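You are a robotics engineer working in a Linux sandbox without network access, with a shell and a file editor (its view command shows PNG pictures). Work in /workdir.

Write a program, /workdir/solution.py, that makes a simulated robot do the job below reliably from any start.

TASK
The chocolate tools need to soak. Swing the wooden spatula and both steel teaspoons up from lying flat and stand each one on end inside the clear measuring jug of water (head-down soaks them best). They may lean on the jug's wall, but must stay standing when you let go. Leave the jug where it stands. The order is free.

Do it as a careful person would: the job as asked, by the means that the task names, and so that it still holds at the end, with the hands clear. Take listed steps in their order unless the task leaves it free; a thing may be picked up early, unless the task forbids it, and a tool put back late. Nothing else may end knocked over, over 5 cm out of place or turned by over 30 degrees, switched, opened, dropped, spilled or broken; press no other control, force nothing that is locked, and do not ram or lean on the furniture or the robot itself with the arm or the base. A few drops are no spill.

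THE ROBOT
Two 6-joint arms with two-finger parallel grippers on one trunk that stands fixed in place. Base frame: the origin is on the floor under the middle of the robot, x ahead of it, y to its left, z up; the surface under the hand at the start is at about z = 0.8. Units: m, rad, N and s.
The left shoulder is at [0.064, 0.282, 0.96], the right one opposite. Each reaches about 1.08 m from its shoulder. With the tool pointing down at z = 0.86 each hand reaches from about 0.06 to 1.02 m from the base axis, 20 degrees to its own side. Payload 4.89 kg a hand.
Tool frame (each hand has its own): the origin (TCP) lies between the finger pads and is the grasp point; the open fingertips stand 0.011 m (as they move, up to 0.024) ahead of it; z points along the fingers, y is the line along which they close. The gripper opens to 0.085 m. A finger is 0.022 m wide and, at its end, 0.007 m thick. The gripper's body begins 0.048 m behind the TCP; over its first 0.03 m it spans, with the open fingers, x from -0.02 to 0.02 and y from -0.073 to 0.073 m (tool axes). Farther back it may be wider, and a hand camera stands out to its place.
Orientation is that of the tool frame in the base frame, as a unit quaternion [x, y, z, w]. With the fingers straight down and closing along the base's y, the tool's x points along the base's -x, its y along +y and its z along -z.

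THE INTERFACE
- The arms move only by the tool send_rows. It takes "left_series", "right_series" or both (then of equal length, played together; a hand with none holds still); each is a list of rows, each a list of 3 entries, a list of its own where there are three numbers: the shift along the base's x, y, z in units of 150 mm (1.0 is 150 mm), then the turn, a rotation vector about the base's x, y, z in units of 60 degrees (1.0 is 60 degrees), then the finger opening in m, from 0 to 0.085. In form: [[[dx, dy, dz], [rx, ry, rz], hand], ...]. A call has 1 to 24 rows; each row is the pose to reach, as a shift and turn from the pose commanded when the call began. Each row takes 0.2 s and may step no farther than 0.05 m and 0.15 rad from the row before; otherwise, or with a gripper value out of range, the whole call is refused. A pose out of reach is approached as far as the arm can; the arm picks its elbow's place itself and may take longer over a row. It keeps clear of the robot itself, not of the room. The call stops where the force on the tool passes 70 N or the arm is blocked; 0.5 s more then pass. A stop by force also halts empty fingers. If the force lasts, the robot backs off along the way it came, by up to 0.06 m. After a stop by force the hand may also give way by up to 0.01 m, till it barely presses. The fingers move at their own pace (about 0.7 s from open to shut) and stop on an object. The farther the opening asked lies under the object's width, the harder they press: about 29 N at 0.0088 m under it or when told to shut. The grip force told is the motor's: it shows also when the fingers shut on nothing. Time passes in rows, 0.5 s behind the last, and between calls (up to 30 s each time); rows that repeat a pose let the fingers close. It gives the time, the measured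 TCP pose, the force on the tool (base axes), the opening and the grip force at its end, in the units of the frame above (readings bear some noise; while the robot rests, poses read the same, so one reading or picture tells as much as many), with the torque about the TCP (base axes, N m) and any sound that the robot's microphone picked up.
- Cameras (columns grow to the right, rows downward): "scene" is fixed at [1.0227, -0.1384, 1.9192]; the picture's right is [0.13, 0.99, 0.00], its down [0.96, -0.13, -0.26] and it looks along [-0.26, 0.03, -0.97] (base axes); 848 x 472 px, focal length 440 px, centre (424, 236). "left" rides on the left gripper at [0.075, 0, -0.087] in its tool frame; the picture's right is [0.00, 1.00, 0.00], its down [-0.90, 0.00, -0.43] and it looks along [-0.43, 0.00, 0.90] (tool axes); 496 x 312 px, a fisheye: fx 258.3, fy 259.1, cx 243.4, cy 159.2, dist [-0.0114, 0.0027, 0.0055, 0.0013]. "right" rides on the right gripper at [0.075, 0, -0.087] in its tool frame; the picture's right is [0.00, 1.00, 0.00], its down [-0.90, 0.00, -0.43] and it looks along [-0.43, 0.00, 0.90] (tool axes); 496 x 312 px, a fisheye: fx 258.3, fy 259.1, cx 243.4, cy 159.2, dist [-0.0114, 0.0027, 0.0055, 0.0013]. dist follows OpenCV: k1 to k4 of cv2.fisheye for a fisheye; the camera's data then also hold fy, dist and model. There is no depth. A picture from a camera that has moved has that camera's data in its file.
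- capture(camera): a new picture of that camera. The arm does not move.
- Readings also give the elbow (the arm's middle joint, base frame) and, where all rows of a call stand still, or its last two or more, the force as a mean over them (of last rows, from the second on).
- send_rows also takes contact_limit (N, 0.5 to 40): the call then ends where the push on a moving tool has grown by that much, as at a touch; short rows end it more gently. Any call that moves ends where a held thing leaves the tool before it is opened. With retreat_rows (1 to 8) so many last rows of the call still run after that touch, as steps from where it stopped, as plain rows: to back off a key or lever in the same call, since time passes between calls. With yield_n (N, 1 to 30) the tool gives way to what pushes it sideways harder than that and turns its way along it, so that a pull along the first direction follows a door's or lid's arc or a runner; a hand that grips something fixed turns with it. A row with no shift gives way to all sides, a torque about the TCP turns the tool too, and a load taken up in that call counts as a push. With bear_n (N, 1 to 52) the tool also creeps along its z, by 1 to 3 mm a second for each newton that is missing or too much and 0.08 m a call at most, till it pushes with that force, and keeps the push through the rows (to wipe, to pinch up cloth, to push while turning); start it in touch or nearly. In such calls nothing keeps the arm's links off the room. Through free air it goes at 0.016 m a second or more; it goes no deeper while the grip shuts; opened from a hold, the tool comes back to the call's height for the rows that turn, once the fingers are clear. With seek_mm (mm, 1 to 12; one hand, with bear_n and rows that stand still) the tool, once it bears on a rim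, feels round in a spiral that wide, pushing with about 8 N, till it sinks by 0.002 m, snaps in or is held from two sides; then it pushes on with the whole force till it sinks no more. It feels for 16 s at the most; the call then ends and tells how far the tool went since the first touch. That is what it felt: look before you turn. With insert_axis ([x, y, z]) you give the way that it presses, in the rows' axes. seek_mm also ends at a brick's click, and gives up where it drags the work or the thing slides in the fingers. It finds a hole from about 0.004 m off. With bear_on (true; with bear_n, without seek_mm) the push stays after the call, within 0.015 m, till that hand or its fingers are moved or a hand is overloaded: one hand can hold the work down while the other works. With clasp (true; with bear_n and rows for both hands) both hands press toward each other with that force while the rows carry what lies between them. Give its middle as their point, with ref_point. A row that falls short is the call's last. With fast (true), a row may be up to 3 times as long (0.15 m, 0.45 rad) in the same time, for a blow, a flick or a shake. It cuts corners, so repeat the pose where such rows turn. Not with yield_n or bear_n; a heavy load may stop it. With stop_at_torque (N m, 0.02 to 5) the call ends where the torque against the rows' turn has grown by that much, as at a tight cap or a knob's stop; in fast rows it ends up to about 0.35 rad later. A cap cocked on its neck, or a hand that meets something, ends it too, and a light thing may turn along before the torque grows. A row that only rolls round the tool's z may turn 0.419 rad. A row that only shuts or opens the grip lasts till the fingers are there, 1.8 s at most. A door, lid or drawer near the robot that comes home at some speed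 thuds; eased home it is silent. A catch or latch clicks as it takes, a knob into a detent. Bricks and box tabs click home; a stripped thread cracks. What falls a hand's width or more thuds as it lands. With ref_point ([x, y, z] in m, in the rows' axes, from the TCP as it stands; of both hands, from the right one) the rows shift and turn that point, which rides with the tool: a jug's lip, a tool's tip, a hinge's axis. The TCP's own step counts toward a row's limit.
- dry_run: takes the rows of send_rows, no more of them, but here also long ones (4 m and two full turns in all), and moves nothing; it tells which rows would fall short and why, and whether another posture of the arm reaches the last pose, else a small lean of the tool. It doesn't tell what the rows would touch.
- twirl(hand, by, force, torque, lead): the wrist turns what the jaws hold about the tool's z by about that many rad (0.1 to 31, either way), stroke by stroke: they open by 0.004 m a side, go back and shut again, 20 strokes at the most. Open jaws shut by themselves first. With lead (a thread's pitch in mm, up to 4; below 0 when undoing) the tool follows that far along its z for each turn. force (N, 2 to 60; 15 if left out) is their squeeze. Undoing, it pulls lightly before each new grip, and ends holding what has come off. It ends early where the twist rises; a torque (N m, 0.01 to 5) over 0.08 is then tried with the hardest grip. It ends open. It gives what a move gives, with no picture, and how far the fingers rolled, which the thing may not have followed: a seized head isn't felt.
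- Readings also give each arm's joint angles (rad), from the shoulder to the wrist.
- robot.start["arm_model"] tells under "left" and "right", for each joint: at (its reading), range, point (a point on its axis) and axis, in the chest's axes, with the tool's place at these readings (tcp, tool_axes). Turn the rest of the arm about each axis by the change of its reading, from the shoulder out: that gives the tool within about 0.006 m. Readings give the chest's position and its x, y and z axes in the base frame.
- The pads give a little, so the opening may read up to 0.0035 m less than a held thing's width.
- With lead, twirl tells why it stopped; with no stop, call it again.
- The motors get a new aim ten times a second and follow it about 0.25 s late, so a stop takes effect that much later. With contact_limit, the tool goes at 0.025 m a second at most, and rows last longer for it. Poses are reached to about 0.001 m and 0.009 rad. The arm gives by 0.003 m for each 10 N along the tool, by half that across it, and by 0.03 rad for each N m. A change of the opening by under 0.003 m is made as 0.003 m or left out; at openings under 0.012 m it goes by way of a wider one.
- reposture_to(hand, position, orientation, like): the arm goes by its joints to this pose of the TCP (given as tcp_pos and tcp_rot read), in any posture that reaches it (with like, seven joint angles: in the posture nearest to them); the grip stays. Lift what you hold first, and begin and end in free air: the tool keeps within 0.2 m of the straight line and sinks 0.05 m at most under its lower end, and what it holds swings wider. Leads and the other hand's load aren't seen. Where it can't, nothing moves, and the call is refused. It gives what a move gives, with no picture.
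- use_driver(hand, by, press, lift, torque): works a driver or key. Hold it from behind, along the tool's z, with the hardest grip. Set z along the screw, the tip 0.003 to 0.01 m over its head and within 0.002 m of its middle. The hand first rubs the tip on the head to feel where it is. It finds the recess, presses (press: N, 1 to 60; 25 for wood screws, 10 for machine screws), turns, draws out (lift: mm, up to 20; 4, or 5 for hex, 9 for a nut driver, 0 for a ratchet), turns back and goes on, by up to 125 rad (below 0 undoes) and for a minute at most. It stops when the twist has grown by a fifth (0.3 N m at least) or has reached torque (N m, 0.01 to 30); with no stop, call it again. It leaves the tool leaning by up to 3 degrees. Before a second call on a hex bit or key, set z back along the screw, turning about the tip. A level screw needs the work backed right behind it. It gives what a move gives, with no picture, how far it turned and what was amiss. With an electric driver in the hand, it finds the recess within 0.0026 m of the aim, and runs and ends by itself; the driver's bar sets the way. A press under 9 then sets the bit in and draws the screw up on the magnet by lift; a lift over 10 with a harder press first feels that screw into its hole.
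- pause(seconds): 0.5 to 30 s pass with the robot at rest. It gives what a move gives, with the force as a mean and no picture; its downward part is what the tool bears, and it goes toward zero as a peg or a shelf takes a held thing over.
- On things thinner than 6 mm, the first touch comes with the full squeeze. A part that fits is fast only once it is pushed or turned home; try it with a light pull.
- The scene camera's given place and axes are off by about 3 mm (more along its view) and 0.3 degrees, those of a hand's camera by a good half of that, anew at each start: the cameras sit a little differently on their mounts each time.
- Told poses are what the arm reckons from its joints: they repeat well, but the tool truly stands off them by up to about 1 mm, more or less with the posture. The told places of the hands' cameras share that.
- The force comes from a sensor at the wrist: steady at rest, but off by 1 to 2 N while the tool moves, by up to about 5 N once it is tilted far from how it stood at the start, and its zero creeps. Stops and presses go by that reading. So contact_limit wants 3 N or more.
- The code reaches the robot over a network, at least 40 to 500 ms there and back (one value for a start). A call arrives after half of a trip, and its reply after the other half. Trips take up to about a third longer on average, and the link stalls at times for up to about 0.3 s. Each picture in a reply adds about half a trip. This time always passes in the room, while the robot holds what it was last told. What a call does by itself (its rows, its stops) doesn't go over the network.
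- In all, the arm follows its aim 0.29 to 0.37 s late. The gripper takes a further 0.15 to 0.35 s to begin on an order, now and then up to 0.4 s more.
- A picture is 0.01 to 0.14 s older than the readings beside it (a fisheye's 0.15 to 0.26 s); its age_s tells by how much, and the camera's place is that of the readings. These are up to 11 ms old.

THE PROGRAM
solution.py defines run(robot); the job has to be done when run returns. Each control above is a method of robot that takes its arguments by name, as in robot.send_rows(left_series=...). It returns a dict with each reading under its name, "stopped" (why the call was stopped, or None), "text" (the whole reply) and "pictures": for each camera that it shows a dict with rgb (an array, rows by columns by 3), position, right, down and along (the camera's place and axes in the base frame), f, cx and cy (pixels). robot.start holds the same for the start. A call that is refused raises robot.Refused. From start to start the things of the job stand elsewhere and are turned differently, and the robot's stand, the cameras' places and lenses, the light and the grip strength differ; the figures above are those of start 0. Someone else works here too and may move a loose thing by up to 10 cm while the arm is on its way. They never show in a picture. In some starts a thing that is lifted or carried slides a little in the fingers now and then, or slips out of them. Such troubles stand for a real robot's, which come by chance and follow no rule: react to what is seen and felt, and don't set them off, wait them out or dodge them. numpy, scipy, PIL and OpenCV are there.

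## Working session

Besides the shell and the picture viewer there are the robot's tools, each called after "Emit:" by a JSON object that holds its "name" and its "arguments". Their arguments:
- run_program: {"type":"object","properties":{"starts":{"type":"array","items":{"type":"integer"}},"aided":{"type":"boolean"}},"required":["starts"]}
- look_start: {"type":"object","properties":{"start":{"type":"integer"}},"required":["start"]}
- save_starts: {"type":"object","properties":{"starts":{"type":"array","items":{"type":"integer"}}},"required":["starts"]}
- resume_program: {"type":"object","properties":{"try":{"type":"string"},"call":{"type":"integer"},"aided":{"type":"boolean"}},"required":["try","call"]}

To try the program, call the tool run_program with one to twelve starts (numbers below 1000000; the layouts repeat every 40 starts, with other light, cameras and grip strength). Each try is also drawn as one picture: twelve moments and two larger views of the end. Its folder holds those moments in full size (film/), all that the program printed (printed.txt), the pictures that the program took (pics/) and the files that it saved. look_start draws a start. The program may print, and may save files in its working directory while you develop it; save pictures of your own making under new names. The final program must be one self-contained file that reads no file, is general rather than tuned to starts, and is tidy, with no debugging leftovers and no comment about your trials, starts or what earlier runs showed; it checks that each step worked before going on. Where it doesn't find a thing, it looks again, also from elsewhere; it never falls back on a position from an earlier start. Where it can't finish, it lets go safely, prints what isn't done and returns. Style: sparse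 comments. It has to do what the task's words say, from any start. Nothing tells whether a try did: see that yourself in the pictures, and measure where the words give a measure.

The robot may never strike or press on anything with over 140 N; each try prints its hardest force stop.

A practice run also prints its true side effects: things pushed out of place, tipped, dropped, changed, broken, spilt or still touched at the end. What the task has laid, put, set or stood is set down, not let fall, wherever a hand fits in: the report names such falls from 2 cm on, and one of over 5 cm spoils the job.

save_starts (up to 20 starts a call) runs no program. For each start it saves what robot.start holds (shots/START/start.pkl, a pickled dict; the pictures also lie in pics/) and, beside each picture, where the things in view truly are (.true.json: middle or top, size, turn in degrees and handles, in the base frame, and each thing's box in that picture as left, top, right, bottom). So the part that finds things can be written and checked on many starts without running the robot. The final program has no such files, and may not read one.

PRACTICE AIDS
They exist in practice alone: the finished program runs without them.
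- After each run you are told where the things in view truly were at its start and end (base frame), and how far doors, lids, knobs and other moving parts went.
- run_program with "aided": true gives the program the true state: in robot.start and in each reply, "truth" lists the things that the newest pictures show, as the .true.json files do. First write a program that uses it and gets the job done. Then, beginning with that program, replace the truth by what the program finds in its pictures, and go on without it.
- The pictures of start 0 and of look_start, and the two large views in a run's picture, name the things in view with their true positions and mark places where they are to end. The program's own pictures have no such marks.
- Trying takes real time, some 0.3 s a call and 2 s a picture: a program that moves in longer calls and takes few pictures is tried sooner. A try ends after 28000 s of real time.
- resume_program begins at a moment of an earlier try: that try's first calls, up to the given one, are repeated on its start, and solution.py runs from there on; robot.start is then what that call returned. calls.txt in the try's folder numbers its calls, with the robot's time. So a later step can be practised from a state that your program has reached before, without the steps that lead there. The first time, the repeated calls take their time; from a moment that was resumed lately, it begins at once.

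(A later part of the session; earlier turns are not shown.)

Emit:
{"name": "run_program", "arguments": {"starts": [434,437,426,403,409,412,415,421,429,400]}}

```text
start 434: the program ran to its end; ended at 543 s after 319 calls; force stops 0; side effects: none; picture: runs/043_start434/film.png
truly, at the start (base frame, m): stirring spoon middle [1.011, 0.096, 0.807], turned -3.0 degrees; measuring jug middle [0.688, 0.051, 0.872], turned 175.0 degrees; teaspoon middle [0.868, -0.154, 0.807], turned 59.0 degrees; wooden spatula middle [0.621, 0.313, 0.806], turned -84.0 degrees
truly, at the end (base frame, m): stirring spoon middle [0.703, 0.013, 0.872], turned 103.0 degrees; measuring jug middle [0.688, 0.051, 0.872], turned 175.0 degrees; teaspoon middle [0.73, 0.065, 0.871], turned -149.0 degrees; wooden spatula middle [0.657, 0.074, 0.949], turned -25.0 degrees
Trying again: the teaspoon has rolled in the fingers
Trying again: the teaspoon has rolled in the fingers
Trying again: the teaspoon has rolled in the fingers
The spatula and both teaspoons stand in the jug.

start 437: the program ran to its end; ended at 463 s after 292 calls; force stops 0; side effects: none; picture: runs/043_start437/film.png
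truly, at the start (base frame, m): stirring spoon middle [0.952, 0.225, 0.807], turned 16.0 degrees; measuring jug middle [0.676, -0.202, 0.872], turned 112.0 degrees; teaspoon middle [1.027, -0.071, 0.807], turned -10.0 degrees; wooden spatula middle [0.729, 0.369, 0.806], turned -102.0 degrees
truly, at the end (base frame, m): stirring spoon middle [0.712, -0.234, 0.872], turned 143.0 degrees; measuring jug middle [0.676, -0.202, 0.872], turned 112.0 degrees; teaspoon middle [0.65, -0.231, 0.872], turned 21.0 degrees; wooden spatula middle [0.681, -0.163, 0.951], turned -89.0 degrees
truly, parts that move: ink pad lid turns from 0 (shut) to 178 (open) degrees: 178 at the start, 178 to 178 on the way, 178 at the end
Trying again: the teaspoon has rolled in the fingers
Trying again: the left hand did not arrive (stopped in row 3 (left hand): the held thing left the tool; the commanded pose is now the measured one)
Trying again: the teaspoon has rolled in the fingers
The spatula and both teaspoons stand in the jug.

start 426: the program ran to its end; ended at 655 s after 370 calls; force stops 0; side effects: none; picture: runs/043_start426/film.png
truly, at the start (base frame, m): stirring spoon middle [1.015, 0.107, 0.807], turned 70.0 degrees; measuring jug middle [0.635, -0.288, 0.872], turned 100.0 degrees; teaspoon middle [0.952, -0.284, 0.807], turned 174.0 degrees; wooden spatula middle [0.729, 0.275, 0.806], turned 67.0 degrees
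truly, at the end (base frame, m): stirring spoon middle [0.618, -0.271, 0.872], turned -60.0 degrees; measuring jug middle [0.635, -0.288, 0.872], turned 100.0 degrees; teaspoon middle [0.674, -0.3, 0.872], turned -163.0 degrees; wooden spatula middle [0.611, -0.346, 0.951], turned 63.0 degrees
Trying again: the teaspoon has rolled in the fingers
Trying again: the right hand did not arrive (stopped in row 21 (right hand): the held thing left the tool; the commanded pose is now the measured one)
Trying again: the left hand did not arrive (stopped in row 3 (left hand): the held thing left the tool; the commanded pose is now the measured one)
Trying again: lost the teaspoon
The spatula and both teaspoons stand in the jug.

start 403: the program ran to its end; ended at 568 s after 302 calls; force stops 0; side effects: none; picture: runs/043_start403/film.png
truly, at the start (base frame, m): stirring spoon middle [0.85, 0.317, 0.807], turned -54.0 degrees; measuring jug middle [0.746, -0.274, 0.872], turned 82.0 degrees; teaspoon middle [1.05, -0.157, 0.807], turned -33.0 degrees; wooden spatula middle [0.622, 0.422, 0.806], turned -86.0 degrees
truly, at the end (base frame, m): stirring spoon middle [0.78, -0.292, 0.872], turned 173.0 degrees; measuring jug middle [0.746, -0.274, 0.872], turned 82.0 degrees; teaspoon middle [0.728, -0.257, 0.872], turned -53.0 degrees; wooden spatula middle [0.715, -0.333, 0.95], turned 62.0 degrees
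truly, parts that move: ink pad lid turns from 0 (shut) to 178 (open) degrees: 178 at the start, 178 to 178 on the way, 178 at the end
The spatula and both teaspoons stand in the jug.

start 409: the program ran to its end; ended at 415 s after 216 calls; force stops 0; side effects: none; picture: runs/043_start409/film.png
truly, at the start (base frame, m): stirring spoon middle [1.031, 0.115, 0.807], turned 173.0 degrees; measuring jug middle [0.79, -0.107, 0.872], turned -49.0 degrees; teaspoon middle [0.963, -0.218, 0.807], turned -131.0 degrees; wooden spatula middle [0.727, 0.245, 0.806], turned -69.0 degrees
truly, at the end (base frame, m): stirring spoon middle [0.815, -0.088, 0.872], turned -166.0 degrees; measuring jug middle [0.79, -0.107, 0.872], turned -49.0 degrees; teaspoon middle [0.779, -0.131, 0.872], turned 93.0 degrees; wooden spatula middle [0.73, -0.079, 0.95], turned -15.0 degrees
Trying again: missed the teaspoon
The spatula and both teaspoons stand in the jug.

start 412: the program ran to its end; ended at 412 s after 244 calls; force stops 0; side effects: none; picture: runs/043_start412/film.png
truly, at the start (base frame, m): stirring spoon middle [1.056, 0.214, 0.807], turned 3.0 degrees; measuring jug middle [0.669, -0.052, 0.872], turned 25.0 degrees; teaspoon middle [1.001, -0.117, 0.807], turned -51.0 degrees; wooden spatula middle [0.664, 0.284, 0.806], turned -25.0 degrees
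truly, at the end (base frame, m): stirring spoon middle [0.649, -0.094, 0.872], turned 79.0 degrees; measuring jug middle [0.669, -0.052, 0.872], turned 25.0 degrees; teaspoon middle [0.689, -0.049, 0.872], turned -158.0 degrees; wooden spatula middle [0.616, -0.026, 0.95], turned -40.0 degrees
Trying again: the teaspoon has rolled in the fingers
The spatula and both teaspoons stand in the jug.

start 415: the program ran to its end; ended at 290 s after 197 calls; force stops 0; side effects: none; picture: runs/043_start415/film.png
truly, at the start (base frame, m): stirring spoon middle [0.82, 0.155, 0.807], turned -111.0 degrees; measuring jug middle [0.667, -0.16, 0.872], turned 61.0 degrees; teaspoon middle [0.999, -0.157, 0.807], turned -176.0 degrees; wooden spatula middle [0.589, 0.139, 0.806], turned 111.0 degrees
truly, at the end (base frame, m): stirring spoon middle [0.637, -0.145, 0.872], turned -51.0 degrees; measuring jug middle [0.667, -0.16, 0.872], turned 61.0 degrees; teaspoon middle [0.695, -0.166, 0.872], turned -160.0 degrees; wooden spatula middle [0.663, -0.225, 0.951], turned 92.0 degrees
The spatula and both teaspoons stand in the jug.

start 421: the program ran to its end; ended at 685 s after 378 calls; force stops 0; side effects: none; picture: runs/043_start421/film.png
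truly, at the start (base frame, m): stirring spoon middle [1.056, 0.218, 0.807], turned -69.0 degrees; measuring jug middle [0.642, -0.154, 0.872], turned -79.0 degrees; teaspoon middle [1.005, -0.117, 0.807], turned -84.0 degrees; wooden spatula middle [0.698, 0.162, 0.806], turned -8.0 degrees
truly, at the end (base frame, m): stirring spoon middle [0.675, -0.137, 0.872], turned -164.0 degrees; measuring jug middle [0.642, -0.154, 0.872], turned -79.0 degrees; teaspoon middle [0.629, -0.175, 0.872], turned 59.0 degrees; wooden spatula middle [0.6, -0.106, 0.95], turned -37.0 degrees
truly, parts that move: ink pad lid turns from 0 (shut) to 178 (open) degrees: 178 at the start, 178 to 178 on the way, 178 at the end
Trying again: the right hand did not arrive (stopped in row 3 (right hand): the held thing left the tool; the commanded pose is now the measured one)
Trying again: the teaspoon has rolled in the fingers
Trying again: the right hand did not arrive (stopped in row 3 (right hand): the held thing left the tool; the commanded pose is now the measured one)
Trying again: the teaspoon has rolled in the fingers
Trying again: the right hand did not arrive (stopped in row 3 (right hand): the held thing left the tool; the commanded pose is now the measured one)
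The spatula and both teaspoons stand in the jug.

start 429: the program ran to its end; ended at 821 s after 512 calls; force stops 0; side effects: none; picture: runs/043_start429/film.png
truly, at the start (base frame, m): stirring spoon middle [1.088, 0.173, 0.807], turned 121.0 degrees; measuring jug middle [0.699, -0.238, 0.872], turned -62.0 degrees; teaspoon middle [1.066, -0.173, 0.807], turned -66.0 degrees; wooden spatula middle [0.801, 0.082, 0.806], turned 37.0 degrees
truly, at the end (base frame, m): stirring spoon middle [0.669, -0.239, 0.874], turned 28.0 degrees; measuring jug middle [0.699, -0.238, 0.872], turned -62.0 degrees; teaspoon middle [0.72, -0.247, 0.872], turned 135.0 degrees; wooden spatula middle [0.701, -0.174, 0.951], turned -102.0 degrees
Trying again: the teaspoon has rolled in the fingers
Trying again: the teaspoon has rolled in the fingers
Trying again: the fingers did not meet the table
Trying again: lost the teaspoon
Trying again: the left hand did not arrive (stopped in row 3 (left hand): the held thing left the tool; the commanded pose is now the measured one)
Trying again: the right hand did not arrive (stopped in row 3 (right hand): the held thing left the tool; the commanded pose is now the measured one)
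Trying again: the right hand did not arrive (stopped in row 3 (right hand): the held thing left the tool; the commanded pose is now the measured one)
The spatula and both teaspoons stand in the jug.

start 400: the program ran to its end; ended at 906 s after 541 calls; force stops 0; side effects: none; picture: runs/043_start400/film.png
truly, at the start (base frame, m): stirring spoon middle [1.002, 0.149, 0.807], turned -149.0 degrees; measuring jug middle [0.713, -0.133, 0.872], turned 130.0 degrees; teaspoon middle [1.075, -0.215, 0.807], turned 5.0 degrees; wooden spatula middle [0.738, 0.145, 0.806], turned -145.0 degrees
truly, at the end (base frame, m): stirring spoon middle [0.716, -0.18, 0.872], turned 82.0 degrees; measuring jug middle [0.713, -0.133, 0.872], turned 130.0 degrees; teaspoon middle [0.76, -0.138, 0.872], turned -171.0 degrees; wooden spatula middle [0.684, -0.11, 0.951], turned -38.0 degrees
Trying again: the right hand did not arrive (stopped in row 3 (right hand): the held thing left the tool; the commanded pose is now the measured one)
Trying again: the teaspoon has rolled in the fingers
Trying again: the teaspoon has rolled in the fingers
Trying again: the teaspoon has rolled in the fingers
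Trying again: the teaspoon has rolled in the fingers
Trying again: the left hand did not arrive (stopped in row 3 (left hand): the held thing left the tool; the commanded pose is now the measured one)
Trying again: the left hand did not arrive (stopped in row 3 (left hand): the held thing left the tool; the commanded pose is now the measured one)
Trying again: the left hand did not arrive (stopped in row 3 (left hand): the held thing left the tool; the commanded pose is now the measured one)
Trying again: the teaspoon has rolled in the fingers
Trying again: the left hand did not arrive (stopped in row 3 (left hand): the held thing left the tool; the commanded pose is now the measured one)
The spatula and both teaspoons stand in the jug.
```

View /workdir/runs/043_start429/film.png

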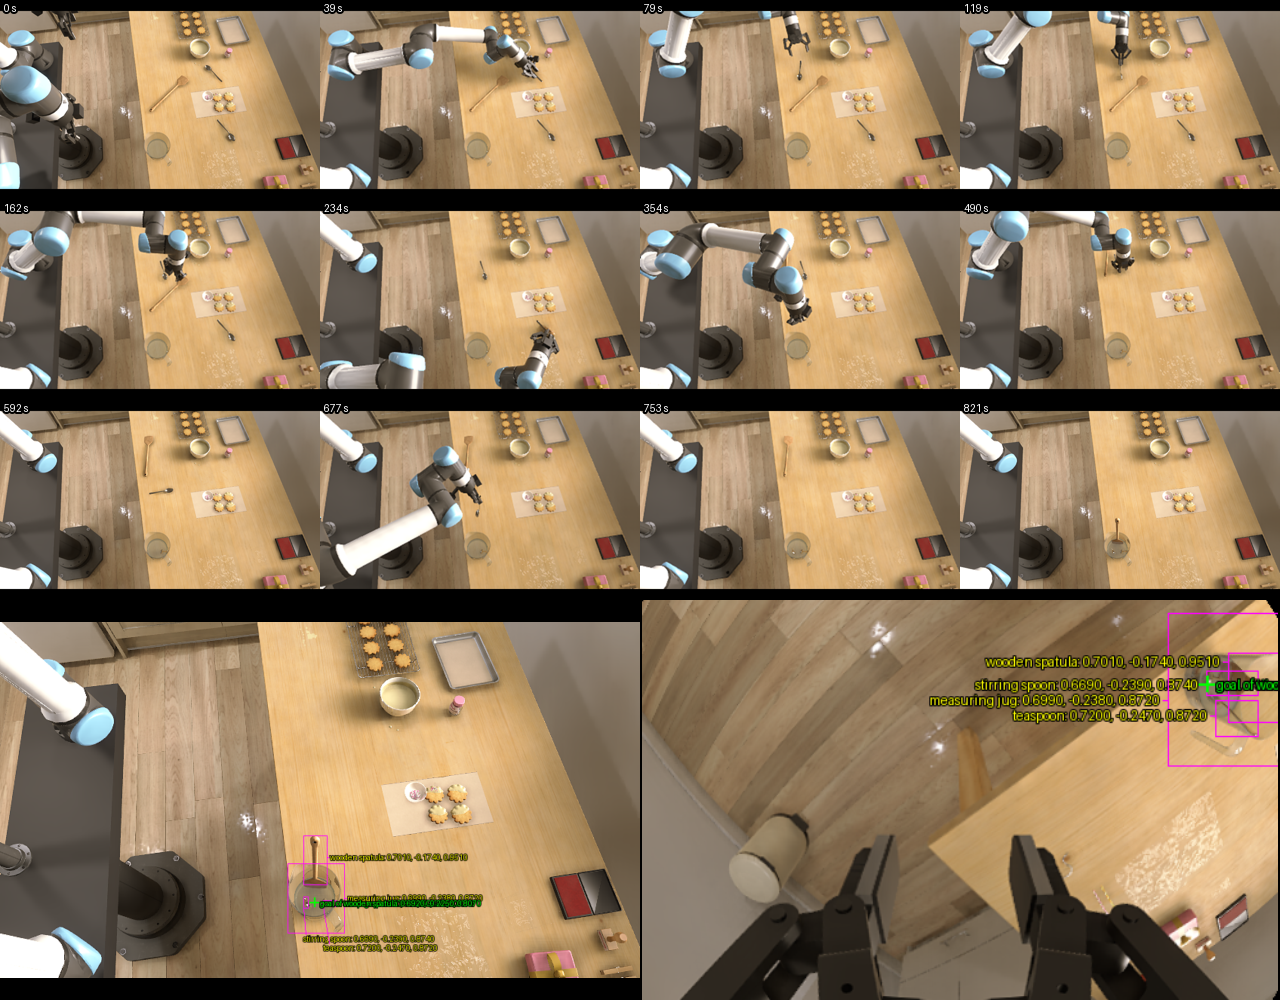

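```bash
ls /workdir/runs/043_start429 /workdir/runs/043_start429/film /workdir/runs/043_start429/pics | head -150; tail -5 /workdir/runs/043_start429/calls.txt | cut -c1-300
```

```text
/workdir/runs/043_start429:
calls.txt
film
film.png
pics
printed.txt
solution.py

/workdir/runs/043_start429/film:
00_0s.png
01_39s.png
02_79s.png
03_119s.png
04_162s.png
05_234s.png
06_354s.png
07_490s.png
08_592s.png
09_677s.png
10_753s.png
11_821s.png

/workdir/runs/043_start429/pics:
000_left.json
000_left.png
000_right.json
000_right.png
000_scene.json
000_scene.png
002_scene.json
002_scene.png
009_right.json
009_right.png
017_left.json
017_left.png
057_left.json
057_left.png
062_left.json
062_left.png
082_left.json
082_left.png
101_scene.json
101_scene.png
106_right.json
106_right.png
117_left.json
117_left.png
152_right.json
152_right.png
201_scene.json
201_scene.png
209_right.json
209_right.png
241_left.json
241_left.png
260_left.json
260_left.png
268_left.json
268_left.png
286_scene.json
286_scene.png
291_left.json
291_left.png
310_left.json
310_left.png
319_left.json
319_left.png
330_left.json
330_left.png
334_scene.json
334_scene.png
338_left.json
338_left.png
351_scene.json
351_scene.png
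356_left.json
356_left.png
374_scene.json
374_scene.png
379_left.json
379_left.png
407_scene.json
407_scene.png
414_right.json
414_right.png
434_scene.json
434_scene.png
441_right.json
441_right.png
462_right.json
462_right.png
470_right.json
470_right.png
481_right.json
481_right.png
486_scene.json
486_scene.png
492_right.json
492_right.png
514_scene.json
514_scene.png
521_right.json
521_right.png
542_right.json
542_right.png
550_right.json
550_right.png
556_right.json
556_right.png
508 815.0 s send_rows
509 816.1 s pause
510 816.1 s capture
511 816.4 s dry_run
512 821.1 s send_rows
```

```bash
cd /workdir/dev; cat > t63.py <<'E'
import glob,sys
from PIL import Image,ImageDraw
ims=[]
for d in sorted(glob.glob(f'/workdir/runs/{sys.argv[1]}*')):
    f=sorted(x for x in glob.glob(d+'/pics/*.png') if 'scene' not in x)[-1]
    im=Image.open(f).convert('RGB'); ImageDraw.Draw(im).text((4,4),d[14:],fill=(255,255,0)); ims.append(im)
W,H=ims[0].size; n=3; M=Image.new('RGB',(W*n,H*((len(ims)+n-1)//n)))
for i,im in enumerate(ims): M.paste(im,(i%n*W,i//n*H))
M.save('z.png')
E
python t63.py 043
```

```text
(no output)
```

View /workdir/dev/z.png

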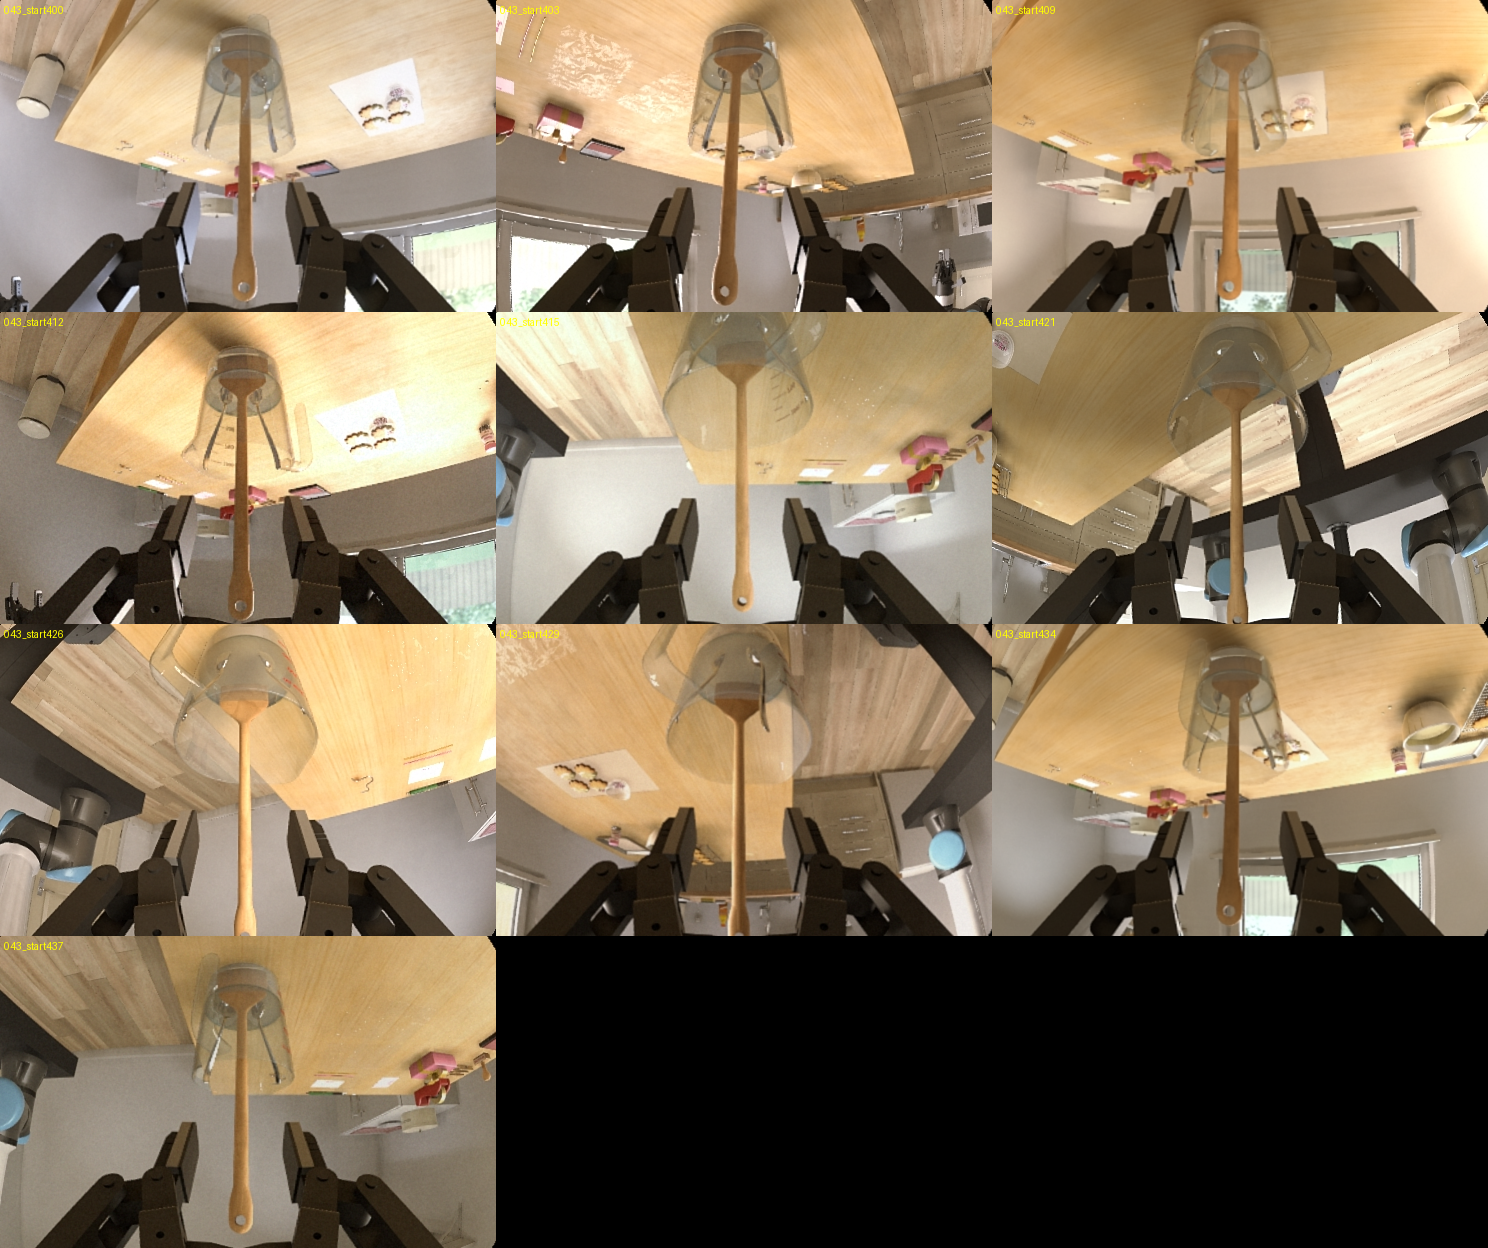

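Emit:
{"name": "run_program", "arguments": {"starts": [401,402,404,405,406,407,408,410,411,413,414,416]}}

```text
start 401: the program ran to its end; ended at 630 s after 327 calls; force stops 0; side effects: none; picture: runs/044_start401/film.png
truly, at the start (base frame, m): stirring spoon middle [1.082, 0.175, 0.807], turned -124.0 degrees; measuring jug middle [0.775, 0.019, 0.872], turned -139.0 degrees; teaspoon middle [0.942, -0.148, 0.807], turned 146.0 degrees; wooden spatula middle [0.746, 0.299, 0.806], turned -23.0 degrees
truly, at the end (base frame, m): stirring spoon middle [0.771, -0.005, 0.872], turned 63.0 degrees; measuring jug middle [0.775, 0.019, 0.872], turned -139.0 degrees; teaspoon middle [0.821, 0.028, 0.872], turned -180.0 degrees; wooden spatula middle [0.757, 0.071, 0.951], turned -52.0 degrees
Trying again: the left hand did not arrive (stopped in row 3 (left hand): the held thing left the tool; the commanded pose is now the measured one)
Trying again: missed the teaspoon
Trying again: the left hand did not arrive (stopped in row 3 (left hand): the held thing left the tool; the commanded pose is now the measured one)
Trying again: the left hand did not arrive (stopped in row 3 (left hand): the held thing left the tool; the commanded pose is now the measured one)
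The spatula and both teaspoons stand in the jug.

start 402: the program ran to its end; ended at 604 s after 349 calls; force stops 0; side effects: none; picture: runs/044_start402/film.png
truly, at the start (base frame, m): stirring spoon middle [0.971, 0.15, 0.807], turned -63.0 degrees; measuring jug middle [0.692, -0.068, 0.872], turned 45.0 degrees; teaspoon middle [1.016, -0.16, 0.807], turned -73.0 degrees; wooden spatula middle [0.749, 0.212, 0.806], turned 27.0 degrees
truly, at the end (base frame, m): stirring spoon middle [0.713, -0.096, 0.872], turned 147.0 degrees; measuring jug middle [0.692, -0.068, 0.872], turned 45.0 degrees; teaspoon middle [0.681, -0.043, 0.872], turned -88.0 degrees; wooden spatula middle [0.631, -0.087, 0.95], turned 9.0 degrees
truly, parts that move: ink pad lid turns from 0 (shut) to 178 (open) degrees: 178 at the start, 178 to 178 on the way, 178 at the end
Trying again: missed the teaspoon
Trying again: the right hand did not arrive (stopped in row 3 (right hand): the held thing left the tool; the commanded pose is now the measured one)
Trying again: the teaspoon has rolled in the fingers
Trying again: the left hand did not arrive (stopped in row 3 (left hand): the held thing left the tool; the commanded pose is now the measured one)
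The spatula and both teaspoons stand in the jug.

start 404: the program ran to its end; ended at 239 s after 138 calls; force stops 0; side effects: none; picture: runs/044_start404/film.png
truly, at the start (base frame, m): stirring spoon middle [0.835, 0.155, 0.807], turned -39.0 degrees; measuring jug middle [0.689, -0.153, 0.872], turned -140.0 degrees; teaspoon middle [0.994, -0.214, 0.807], turned 32.0 degrees; wooden spatula middle [0.667, 0.146, 0.806], turned -75.0 degrees
truly, at the end (base frame, m): stirring spoon middle [0.731, -0.16, 0.872], turned 153.0 degrees; measuring jug middle [0.689, -0.153, 0.872], turned -140.0 degrees; teaspoon middle [0.703, -0.109, 0.872], turned -90.0 degrees; wooden spatula middle [0.652, -0.162, 0.951], turned 21.0 degrees
The spatula and both teaspoons stand in the jug.

start 405: the program ran to its end; ended at 414 s after 240 calls; force stops 0; side effects: none; picture: runs/044_start405/film.png
truly, at the start (base frame, m): stirring spoon middle [0.979, 0.176, 0.807], turned -165.0 degrees; measuring jug middle [0.816, -0.284, 0.872], turned -74.0 degrees; teaspoon middle [0.964, -0.135, 0.807], turned 165.0 degrees; wooden spatula middle [0.679, 0.247, 0.806], turned 93.0 degrees
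truly, at the end (base frame, m): stirring spoon middle [0.807, -0.305, 0.872], turned 87.0 degrees; measuring jug middle [0.816, -0.284, 0.872], turned -74.0 degrees; teaspoon middle [0.847, -0.271, 0.872], turned -177.0 degrees; wooden spatula middle [0.773, -0.236, 0.951], turned -36.0 degrees
The spatula and both teaspoons stand in the jug.

start 406: the program ran to its end; ended at 4362 s after 2821 calls; force stops 0; side effects: measuring jug was pushed out of place; picture: runs/044_start406/film.png
truly, at the start (base frame, m): stirring spoon middle [0.991, 0.155, 0.807], turned -40.0 degrees; measuring jug middle [0.623, -0.173, 0.872], turned 141.0 degrees; teaspoon middle [1.029, -0.149, 0.807], turned 13.0 degrees; wooden spatula middle [0.569, 0.102, 0.806], turned -90.0 degrees
truly, at the end (base frame, m): stirring spoon middle [0.661, -0.348, 0.872], turned 132.0 degrees; measuring jug middle [0.633, -0.31, 0.872], turned 98.0 degrees; teaspoon middle [0.935, 0.372, 0.85], turned -96.0 degrees; wooden spatula middle [0.587, -0.341, 0.951], turned 16.0 degrees
truly, parts that move: ink pad lid turns from 0 (shut) to 178 (open) degrees: 178 at the start, 178 to 178 on the way, 178 at the end
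Trying again: the jug is not where it seemed
Trying again: the jug is not where it seemed
Trying again: the jug is not where it seemed
Trying again: the jug is not where it seemed
Trying again: the jug is not where it seemed
Trying again: the jug is not where it seemed
Trying again: the jug is not where it seemed
Trying again: the jug is not where it seemed
Trying again: the jug is not where it seemed
Trying again: the jug is not where it seemed
Trying again: the jug is not where it seemed
Trying again: the jug is not where it seemed
Trying again: the jug is not where it seemed
Trying again: the jug is not where it seemed
Trying again: the jug is not where it seemed
Trying again: the jug is not where it seemed
Trying again: the jug is not where it seemed
Trying again: the jug is not where it seemed
Trying again: the jug is not where it seemed
Trying again: the jug is not where it seemed
Trying again: the jug is not where it seemed
Trying again: the jug is not where it seemed
Trying again: the jug is not where it seemed
Trying again: the jug is not where it seemed
Trying again: the jug is not where it seemed
Trying again: the jug is not where it seemed
Trying again: the jug is not where it seemed
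Trying again: the jug is not where it seemed
Trying again: the jug is not where it seemed
Trying again: the jug is not where it seemed
Trying again: the jug is not where it seemed
Trying again: the jug is not where it seemed
Trying again: the jug is not where it seemed
Trying again: the jug is not where it seemed
Trying again: the jug is not where it seemed
Trying again: the jug is not where it seemed
Trying again: the jug is not where it seemed
Trying again: the jug is not where it seemed
Trying again: the jug is not where it seemed
Trying again: the jug is not where it seemed
Trying again: the left hand was stopped (stopped in row 12 (left hand): the held thing left the tool; the commanded pose is now the measured one)
Trying again: the jug is not where it seemed
Trying again: the jug is not where it seemed
Trying again: no teaspoon in sight on the table
Trying again: the spatula does not get down to the jug's floor
Trying again: the spatula does not get down to the jug's floor
The spatula and both teaspoons stand in the jug.

start 407: the program ran to its end; ended at 476 s after 264 calls; force stops 0; side effects: none; picture: runs/044_start407/film.png
truly, at the start (base frame, m): stirring spoon middle [0.932, 0.118, 0.807], turned 15.0 degrees; measuring jug middle [0.732, -0.101, 0.872], turned 89.0 degrees; teaspoon middle [0.902, -0.216, 0.807], turned -12.0 degrees; wooden spatula middle [0.676, 0.17, 0.806], turned -54.0 degrees
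truly, at the end (base frame, m): stirring spoon middle [0.733, -0.078, 0.872], turned -91.0 degrees; measuring jug middle [0.732, -0.101, 0.872], turned 89.0 degrees; teaspoon middle [0.763, -0.132, 0.872], turned 155.0 degrees; wooden spatula middle [0.689, -0.143, 0.95], turned 30.0 degrees
Trying again: missed the teaspoon
Trying again: the left hand did not arrive (stopped in row 3 (left hand): the held thing left the tool; the commanded pose is now the measured one)
Trying again: the left hand did not arrive (stopped in row 6 (left hand): the held thing left the tool; the commanded pose is now the measured one)
Backing off: no clear way for the left arm
The spatula and both teaspoons stand in the jug.

start 408: the program ran to its end; ended at 408 s after 250 calls; force stops 0; side effects: none; picture: runs/044_start408/film.png
truly, at the start (base frame, m): stirring spoon middle [1.059, 0.123, 0.807], turned 32.0 degrees; measuring jug middle [0.717, -0.144, 0.872], turned -18.0 degrees; teaspoon middle [1.055, -0.235, 0.807], turned 171.0 degrees; wooden spatula middle [0.812, 0.171, 0.806], turned -109.0 degrees
truly, at the end (base frame, m): stirring spoon middle [0.732, -0.156, 0.872], turned 132.0 degrees; measuring jug middle [0.717, -0.144, 0.872], turned -18.0 degrees; teaspoon middle [0.704, -0.104, 0.872], turned -98.0 degrees; wooden spatula middle [0.659, -0.165, 0.951], turned 32.0 degrees
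Trying again: the teaspoon has rolled in the fingers
Backing off: no clear way for the left arm
The spatula and both teaspoons stand in the jug.

start 410: the program ran to its end; ended at 479 s after 302 calls; force stops 0; side effects: none; picture: runs/044_start410/film.png
truly, at the start (base frame, m): stirring spoon middle [1.024, 0.247, 0.807], turned -19.0 degrees; measuring jug middle [0.826, -0.117, 0.872], turned 79.0 degrees; teaspoon middle [1.042, -0.11, 0.807], turned -58.0 degrees; wooden spatula middle [0.759, 0.153, 0.806], turned 22.0 degrees
truly, at the end (base frame, m): stirring spoon middle [0.858, -0.124, 0.872], turned -175.0 degrees; measuring jug middle [0.826, -0.117, 0.872], turned 79.0 degrees; teaspoon middle [0.81, -0.099, 0.872], turned -65.0 degrees; wooden spatula middle [0.789, -0.171, 0.95], turned 52.0 degrees
The spatula and both teaspoons stand in the jug.

start 411: the program ran to its end; ended at 434 s after 263 calls; force stops 0; side effects: none; picture: runs/044_start411/film.png
truly, at the start (base frame, m): stirring spoon middle [0.957, 0.087, 0.807], turned -40.0 degrees; measuring jug middle [0.734, -0.133, 0.872], turned -112.0 degrees; teaspoon middle [0.957, -0.196, 0.807], turned 162.0 degrees; wooden spatula middle [0.732, 0.19, 0.806], turned 51.0 degrees
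truly, at the end (base frame, m): stirring spoon middle [0.715, -0.093, 0.872], turned -46.0 degrees; measuring jug middle [0.735, -0.133, 0.872], turned -112.0 degrees; teaspoon middle [0.775, -0.116, 0.872], turned -179.0 degrees; wooden spatula middle [0.715, -0.164, 0.951], turned 58.0 degrees
Trying again: the left hand did not arrive (stopped in row 3 (left hand): the held thing left the tool; the commanded pose is now the measured one)
Trying again: the left hand did not arrive (stopped in row 3 (left hand): the held thing left the tool; the commanded pose is now the measured one)
Trying again: the right hand did not arrive (stopped in row 3 (right hand): the held thing left the tool; the commanded pose is now the measured one)
The spatula and both teaspoons stand in the jug.

start 413: the program ran to its end; ended at 864 s after 441 calls; force stops 0; side effects: none; picture: runs/044_start413/film.png
truly, at the start (base frame, m): stirring spoon middle [0.868, 0.117, 0.807], turned -51.0 degrees; measuring jug middle [0.653, -0.205, 0.872], turned -50.0 degrees; teaspoon middle [1.109, -0.274, 0.807], turned -162.0 degrees; wooden spatula middle [0.711, 0.174, 0.806], turned -74.0 degrees
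truly, at the end (base frame, m): stirring spoon middle [0.675, -0.21, 0.872], turned 146.0 degrees; measuring jug middle [0.653, -0.205, 0.872], turned -50.0 degrees; teaspoon middle [0.622, -0.211, 0.868], turned 27.0 degrees; wooden spatula middle [0.643, -0.142, 0.951], turned -88.0 degrees
truly, parts that move: ink pad lid turns from 0 (shut) to 178 (open) degrees: 178 at the start, 178 to 178 on the way, 178 at the end; peg jaw turns from 0 (shut) to 14 (open) degrees: -0 at the start, -0 to -0 on the way, -0 at the end
Trying again: the right hand did not arrive (stopped in row 6 (right hand): the held thing left the tool; the commanded pose is now the measured one)
Trying again: the right hand did not arrive (stopped in row 8 (right hand): the held thing left the tool; the commanded pose is now the measured one)
Trying again: the right hand did not arrive (stopped in row 3 (right hand): the held thing left the tool; the commanded pose is now the measured one)
Trying again: the left hand did not arrive (stopped in row 3 (left hand): the held thing left the tool; the commanded pose is now the measured one)
Trying again: the left hand did not arrive (stopped in row 3 (left hand): the held thing left the tool; the commanded pose is now the measured one)
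Trying again: the left hand did not arrive (stopped in row 3 (left hand): the held thing left the tool; the commanded pose is now the measured one)
The spatula and both teaspoons stand in the jug.

start 414: the program ran to its end; ended at 391 s after 256 calls; force stops 0; side effects: none; picture: runs/044_start414/film.png
truly, at the start (base frame, m): stirring spoon middle [0.902, 0.08, 0.807], turned -151.0 degrees; measuring jug middle [0.671, -0.223, 0.872], turned 177.0 degrees; teaspoon middle [0.858, -0.19, 0.807], turned 31.0 degrees; wooden spatula middle [0.647, 0.333, 0.806], turned -144.0 degrees
truly, at the end (base frame, m): stirring spoon middle [0.687, -0.188, 0.872], turned -92.0 degrees; measuring jug middle [0.671, -0.223, 0.872], turned 177.0 degrees; teaspoon middle [0.655, -0.241, 0.872], turned 27.0 degrees; wooden spatula middle [0.727, -0.256, 0.951], turned 141.0 degrees
Trying again: the left hand did not arrive (stopped in row 16 (left hand): the held thing left the tool; the commanded pose is now the measured one)
The spatula and both teaspoons stand in the jug.

start 416: the program ran to its end; ended at 563 s after 325 calls; force stops 0; side effects: none; picture: runs/044_start416/film.png
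truly, at the start (base frame, m): stirring spoon middle [1.084, 0.099, 0.807], turned -173.0 degrees; measuring jug middle [0.732, -0.158, 0.872], turned 1.0 degrees; teaspoon middle [0.923, -0.26, 0.807], turned 30.0 degrees; wooden spatula middle [0.729, 0.096, 0.806], turned 127.0 degrees
truly, at the end (base frame, m): stirring spoon middle [0.714, -0.194, 0.872], turned 97.0 degrees; measuring jug middle [0.732, -0.158, 0.872], turned 1.0 degrees; teaspoon middle [0.751, -0.154, 0.872], turned -170.0 degrees; wooden spatula middle [0.678, -0.123, 0.951], turned -44.0 degrees
The spatula and both teaspoons stand in the jug.
```

View /workdir/runs/044_start406/film.png

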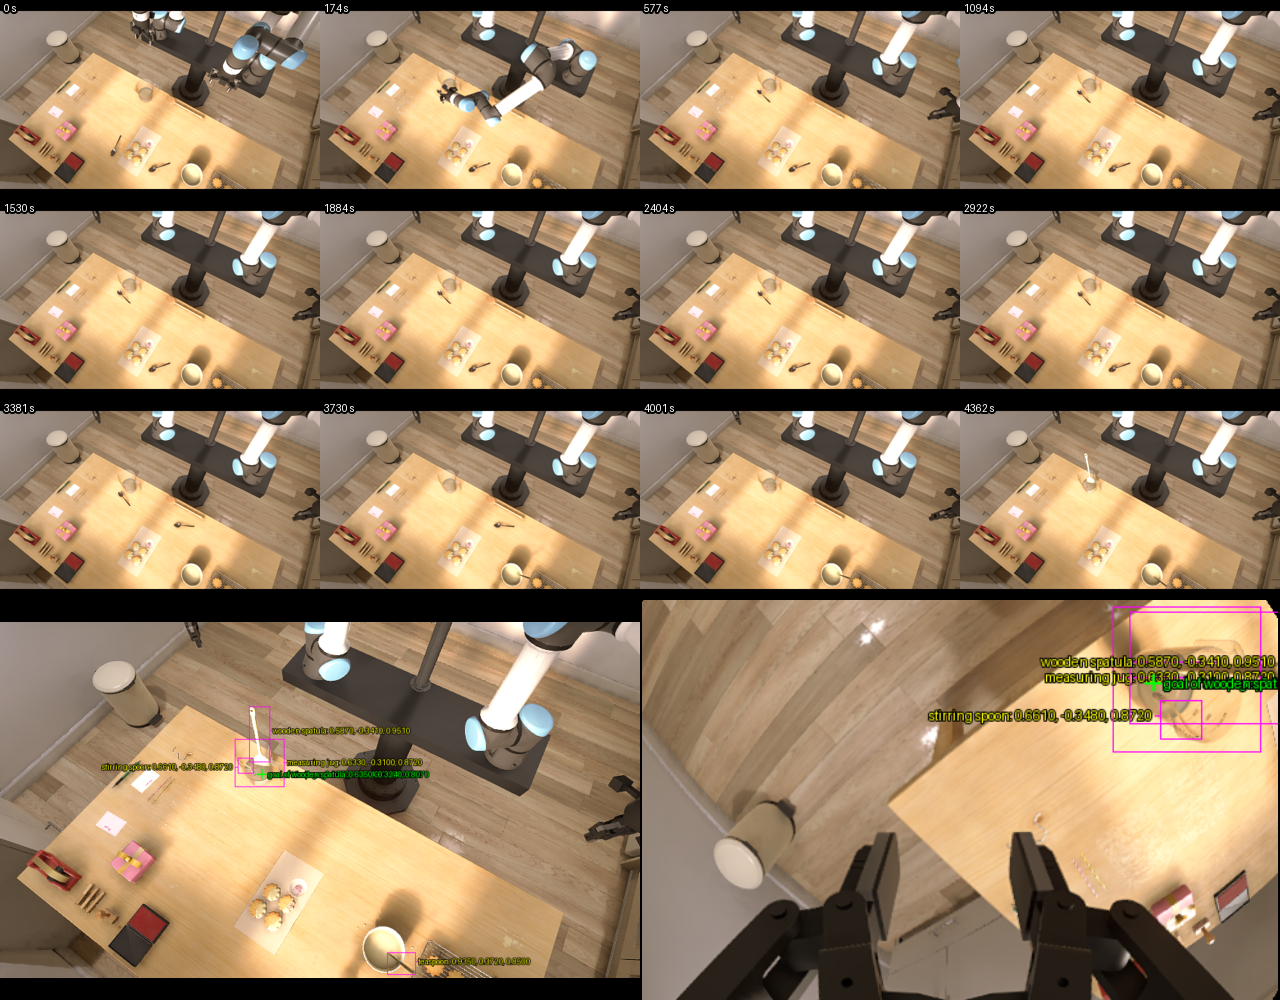

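```bash
cd /workdir/runs/044_start406; ls pics/*.png | wc -l; ls pics/*.png | head -40 | tr '\n' ' '; head -60 calls.txt | tr '\n' ';'; cat pics/000_scene.json | head -40
```

```text
397
pics/000_left.png pics/000_right.png pics/000_scene.png pics/002_scene.png pics/009_left.png pics/013_left.png pics/022_right.png pics/059_left.png pics/079_left.png pics/083_left.png pics/088_left.png pics/092_left.png pics/1003_left.png pics/1007_left.png pics/1023_left.png pics/1027_left.png pics/1031_left.png pics/1035_left.png pics/1051_scene.png pics/1056_left.png pics/1060_left.png pics/1064_left.png pics/1080_left.png pics/1084_left.png pics/1088_left.png pics/1092_left.png pics/1108_scene.png pics/110_scene.png pics/1113_left.png pics/1117_left.png pics/1121_left.png pics/1137_left.png pics/1141_left.png pics/1145_left.png pics/1149_left.png pics/1165_scene.png pics/116_left.png pics/1170_left.png pics/1174_left.png pics/1178_left.png 1 1.2 s pause;2 1.4 s capture;3 2.3 s dry_run;4 5.2 s send_rows;5 5.4 s dry_run;6 8.2 s send_rows;7 9.4 s pause;8 9.6 s capture;9 10.1 s dry_run;10 11.9 s send_rows;11 13.2 s pause;12 13.4 s capture;13 27.1 s dry_run;14 30.6 s send_rows;15 30.8 s dry_run;16 35.6 s send_rows;17 36.8 s pause;18 37.0 s capture;19 41.3 s send_rows;20 41.6 s dry_run;21 42.9 s send_rows;22 43.1 s dry_run;23 46.1 s send_rows;24 46.3 s dry_run;25 50.3 s send_rows;26 51.3 s send_rows;27 53.0 s send_rows;28 53.2 s dry_run;29 54.6 s send_rows;30 54.9 s dry_run;31 56.3 s send_rows;32 56.5 s dry_run;33 61.1 s send_rows;34 61.4 s dry_run;35 62.8 s send_rows;36 63.0 s dry_run;37 67.3 s send_rows;38 68.3 s send_rows;39 70.0 s send_rows;40 70.2 s dry_run;41 72.2 s send_rows;42 72.5 s dry_run;43 75.9 s send_rows;44 76.1 s dry_run;45 81.9 s send_rows;46 83.0 s send_rows;47 84.2 s pause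;48 84.4 s capture;49 88.4 s send_rows;50 89.4 s send_rows;51 89.6 s dry_run;52 92.7 s send_rows;53 92.9 s dry_run;54 96.8 s send_rows;55 97.8 s send_rows;56 99.2 s send_rows;57 99.4 s dry_run;58 100.9 s send_rows;59 101.1 s dry_run;60 102.5 s send_rows;{"position": [1.0215, 0.1725, 1.899], "right": [-0.5274, 0.8496, 0.0], "down": [0.7769, 0.4823, -0.4047], "along": [-0.3438, -0.2134, -0.9144], "f": 438.7, "cx": 424.0, "cy": 236.0, "age_s": 0.046}
```

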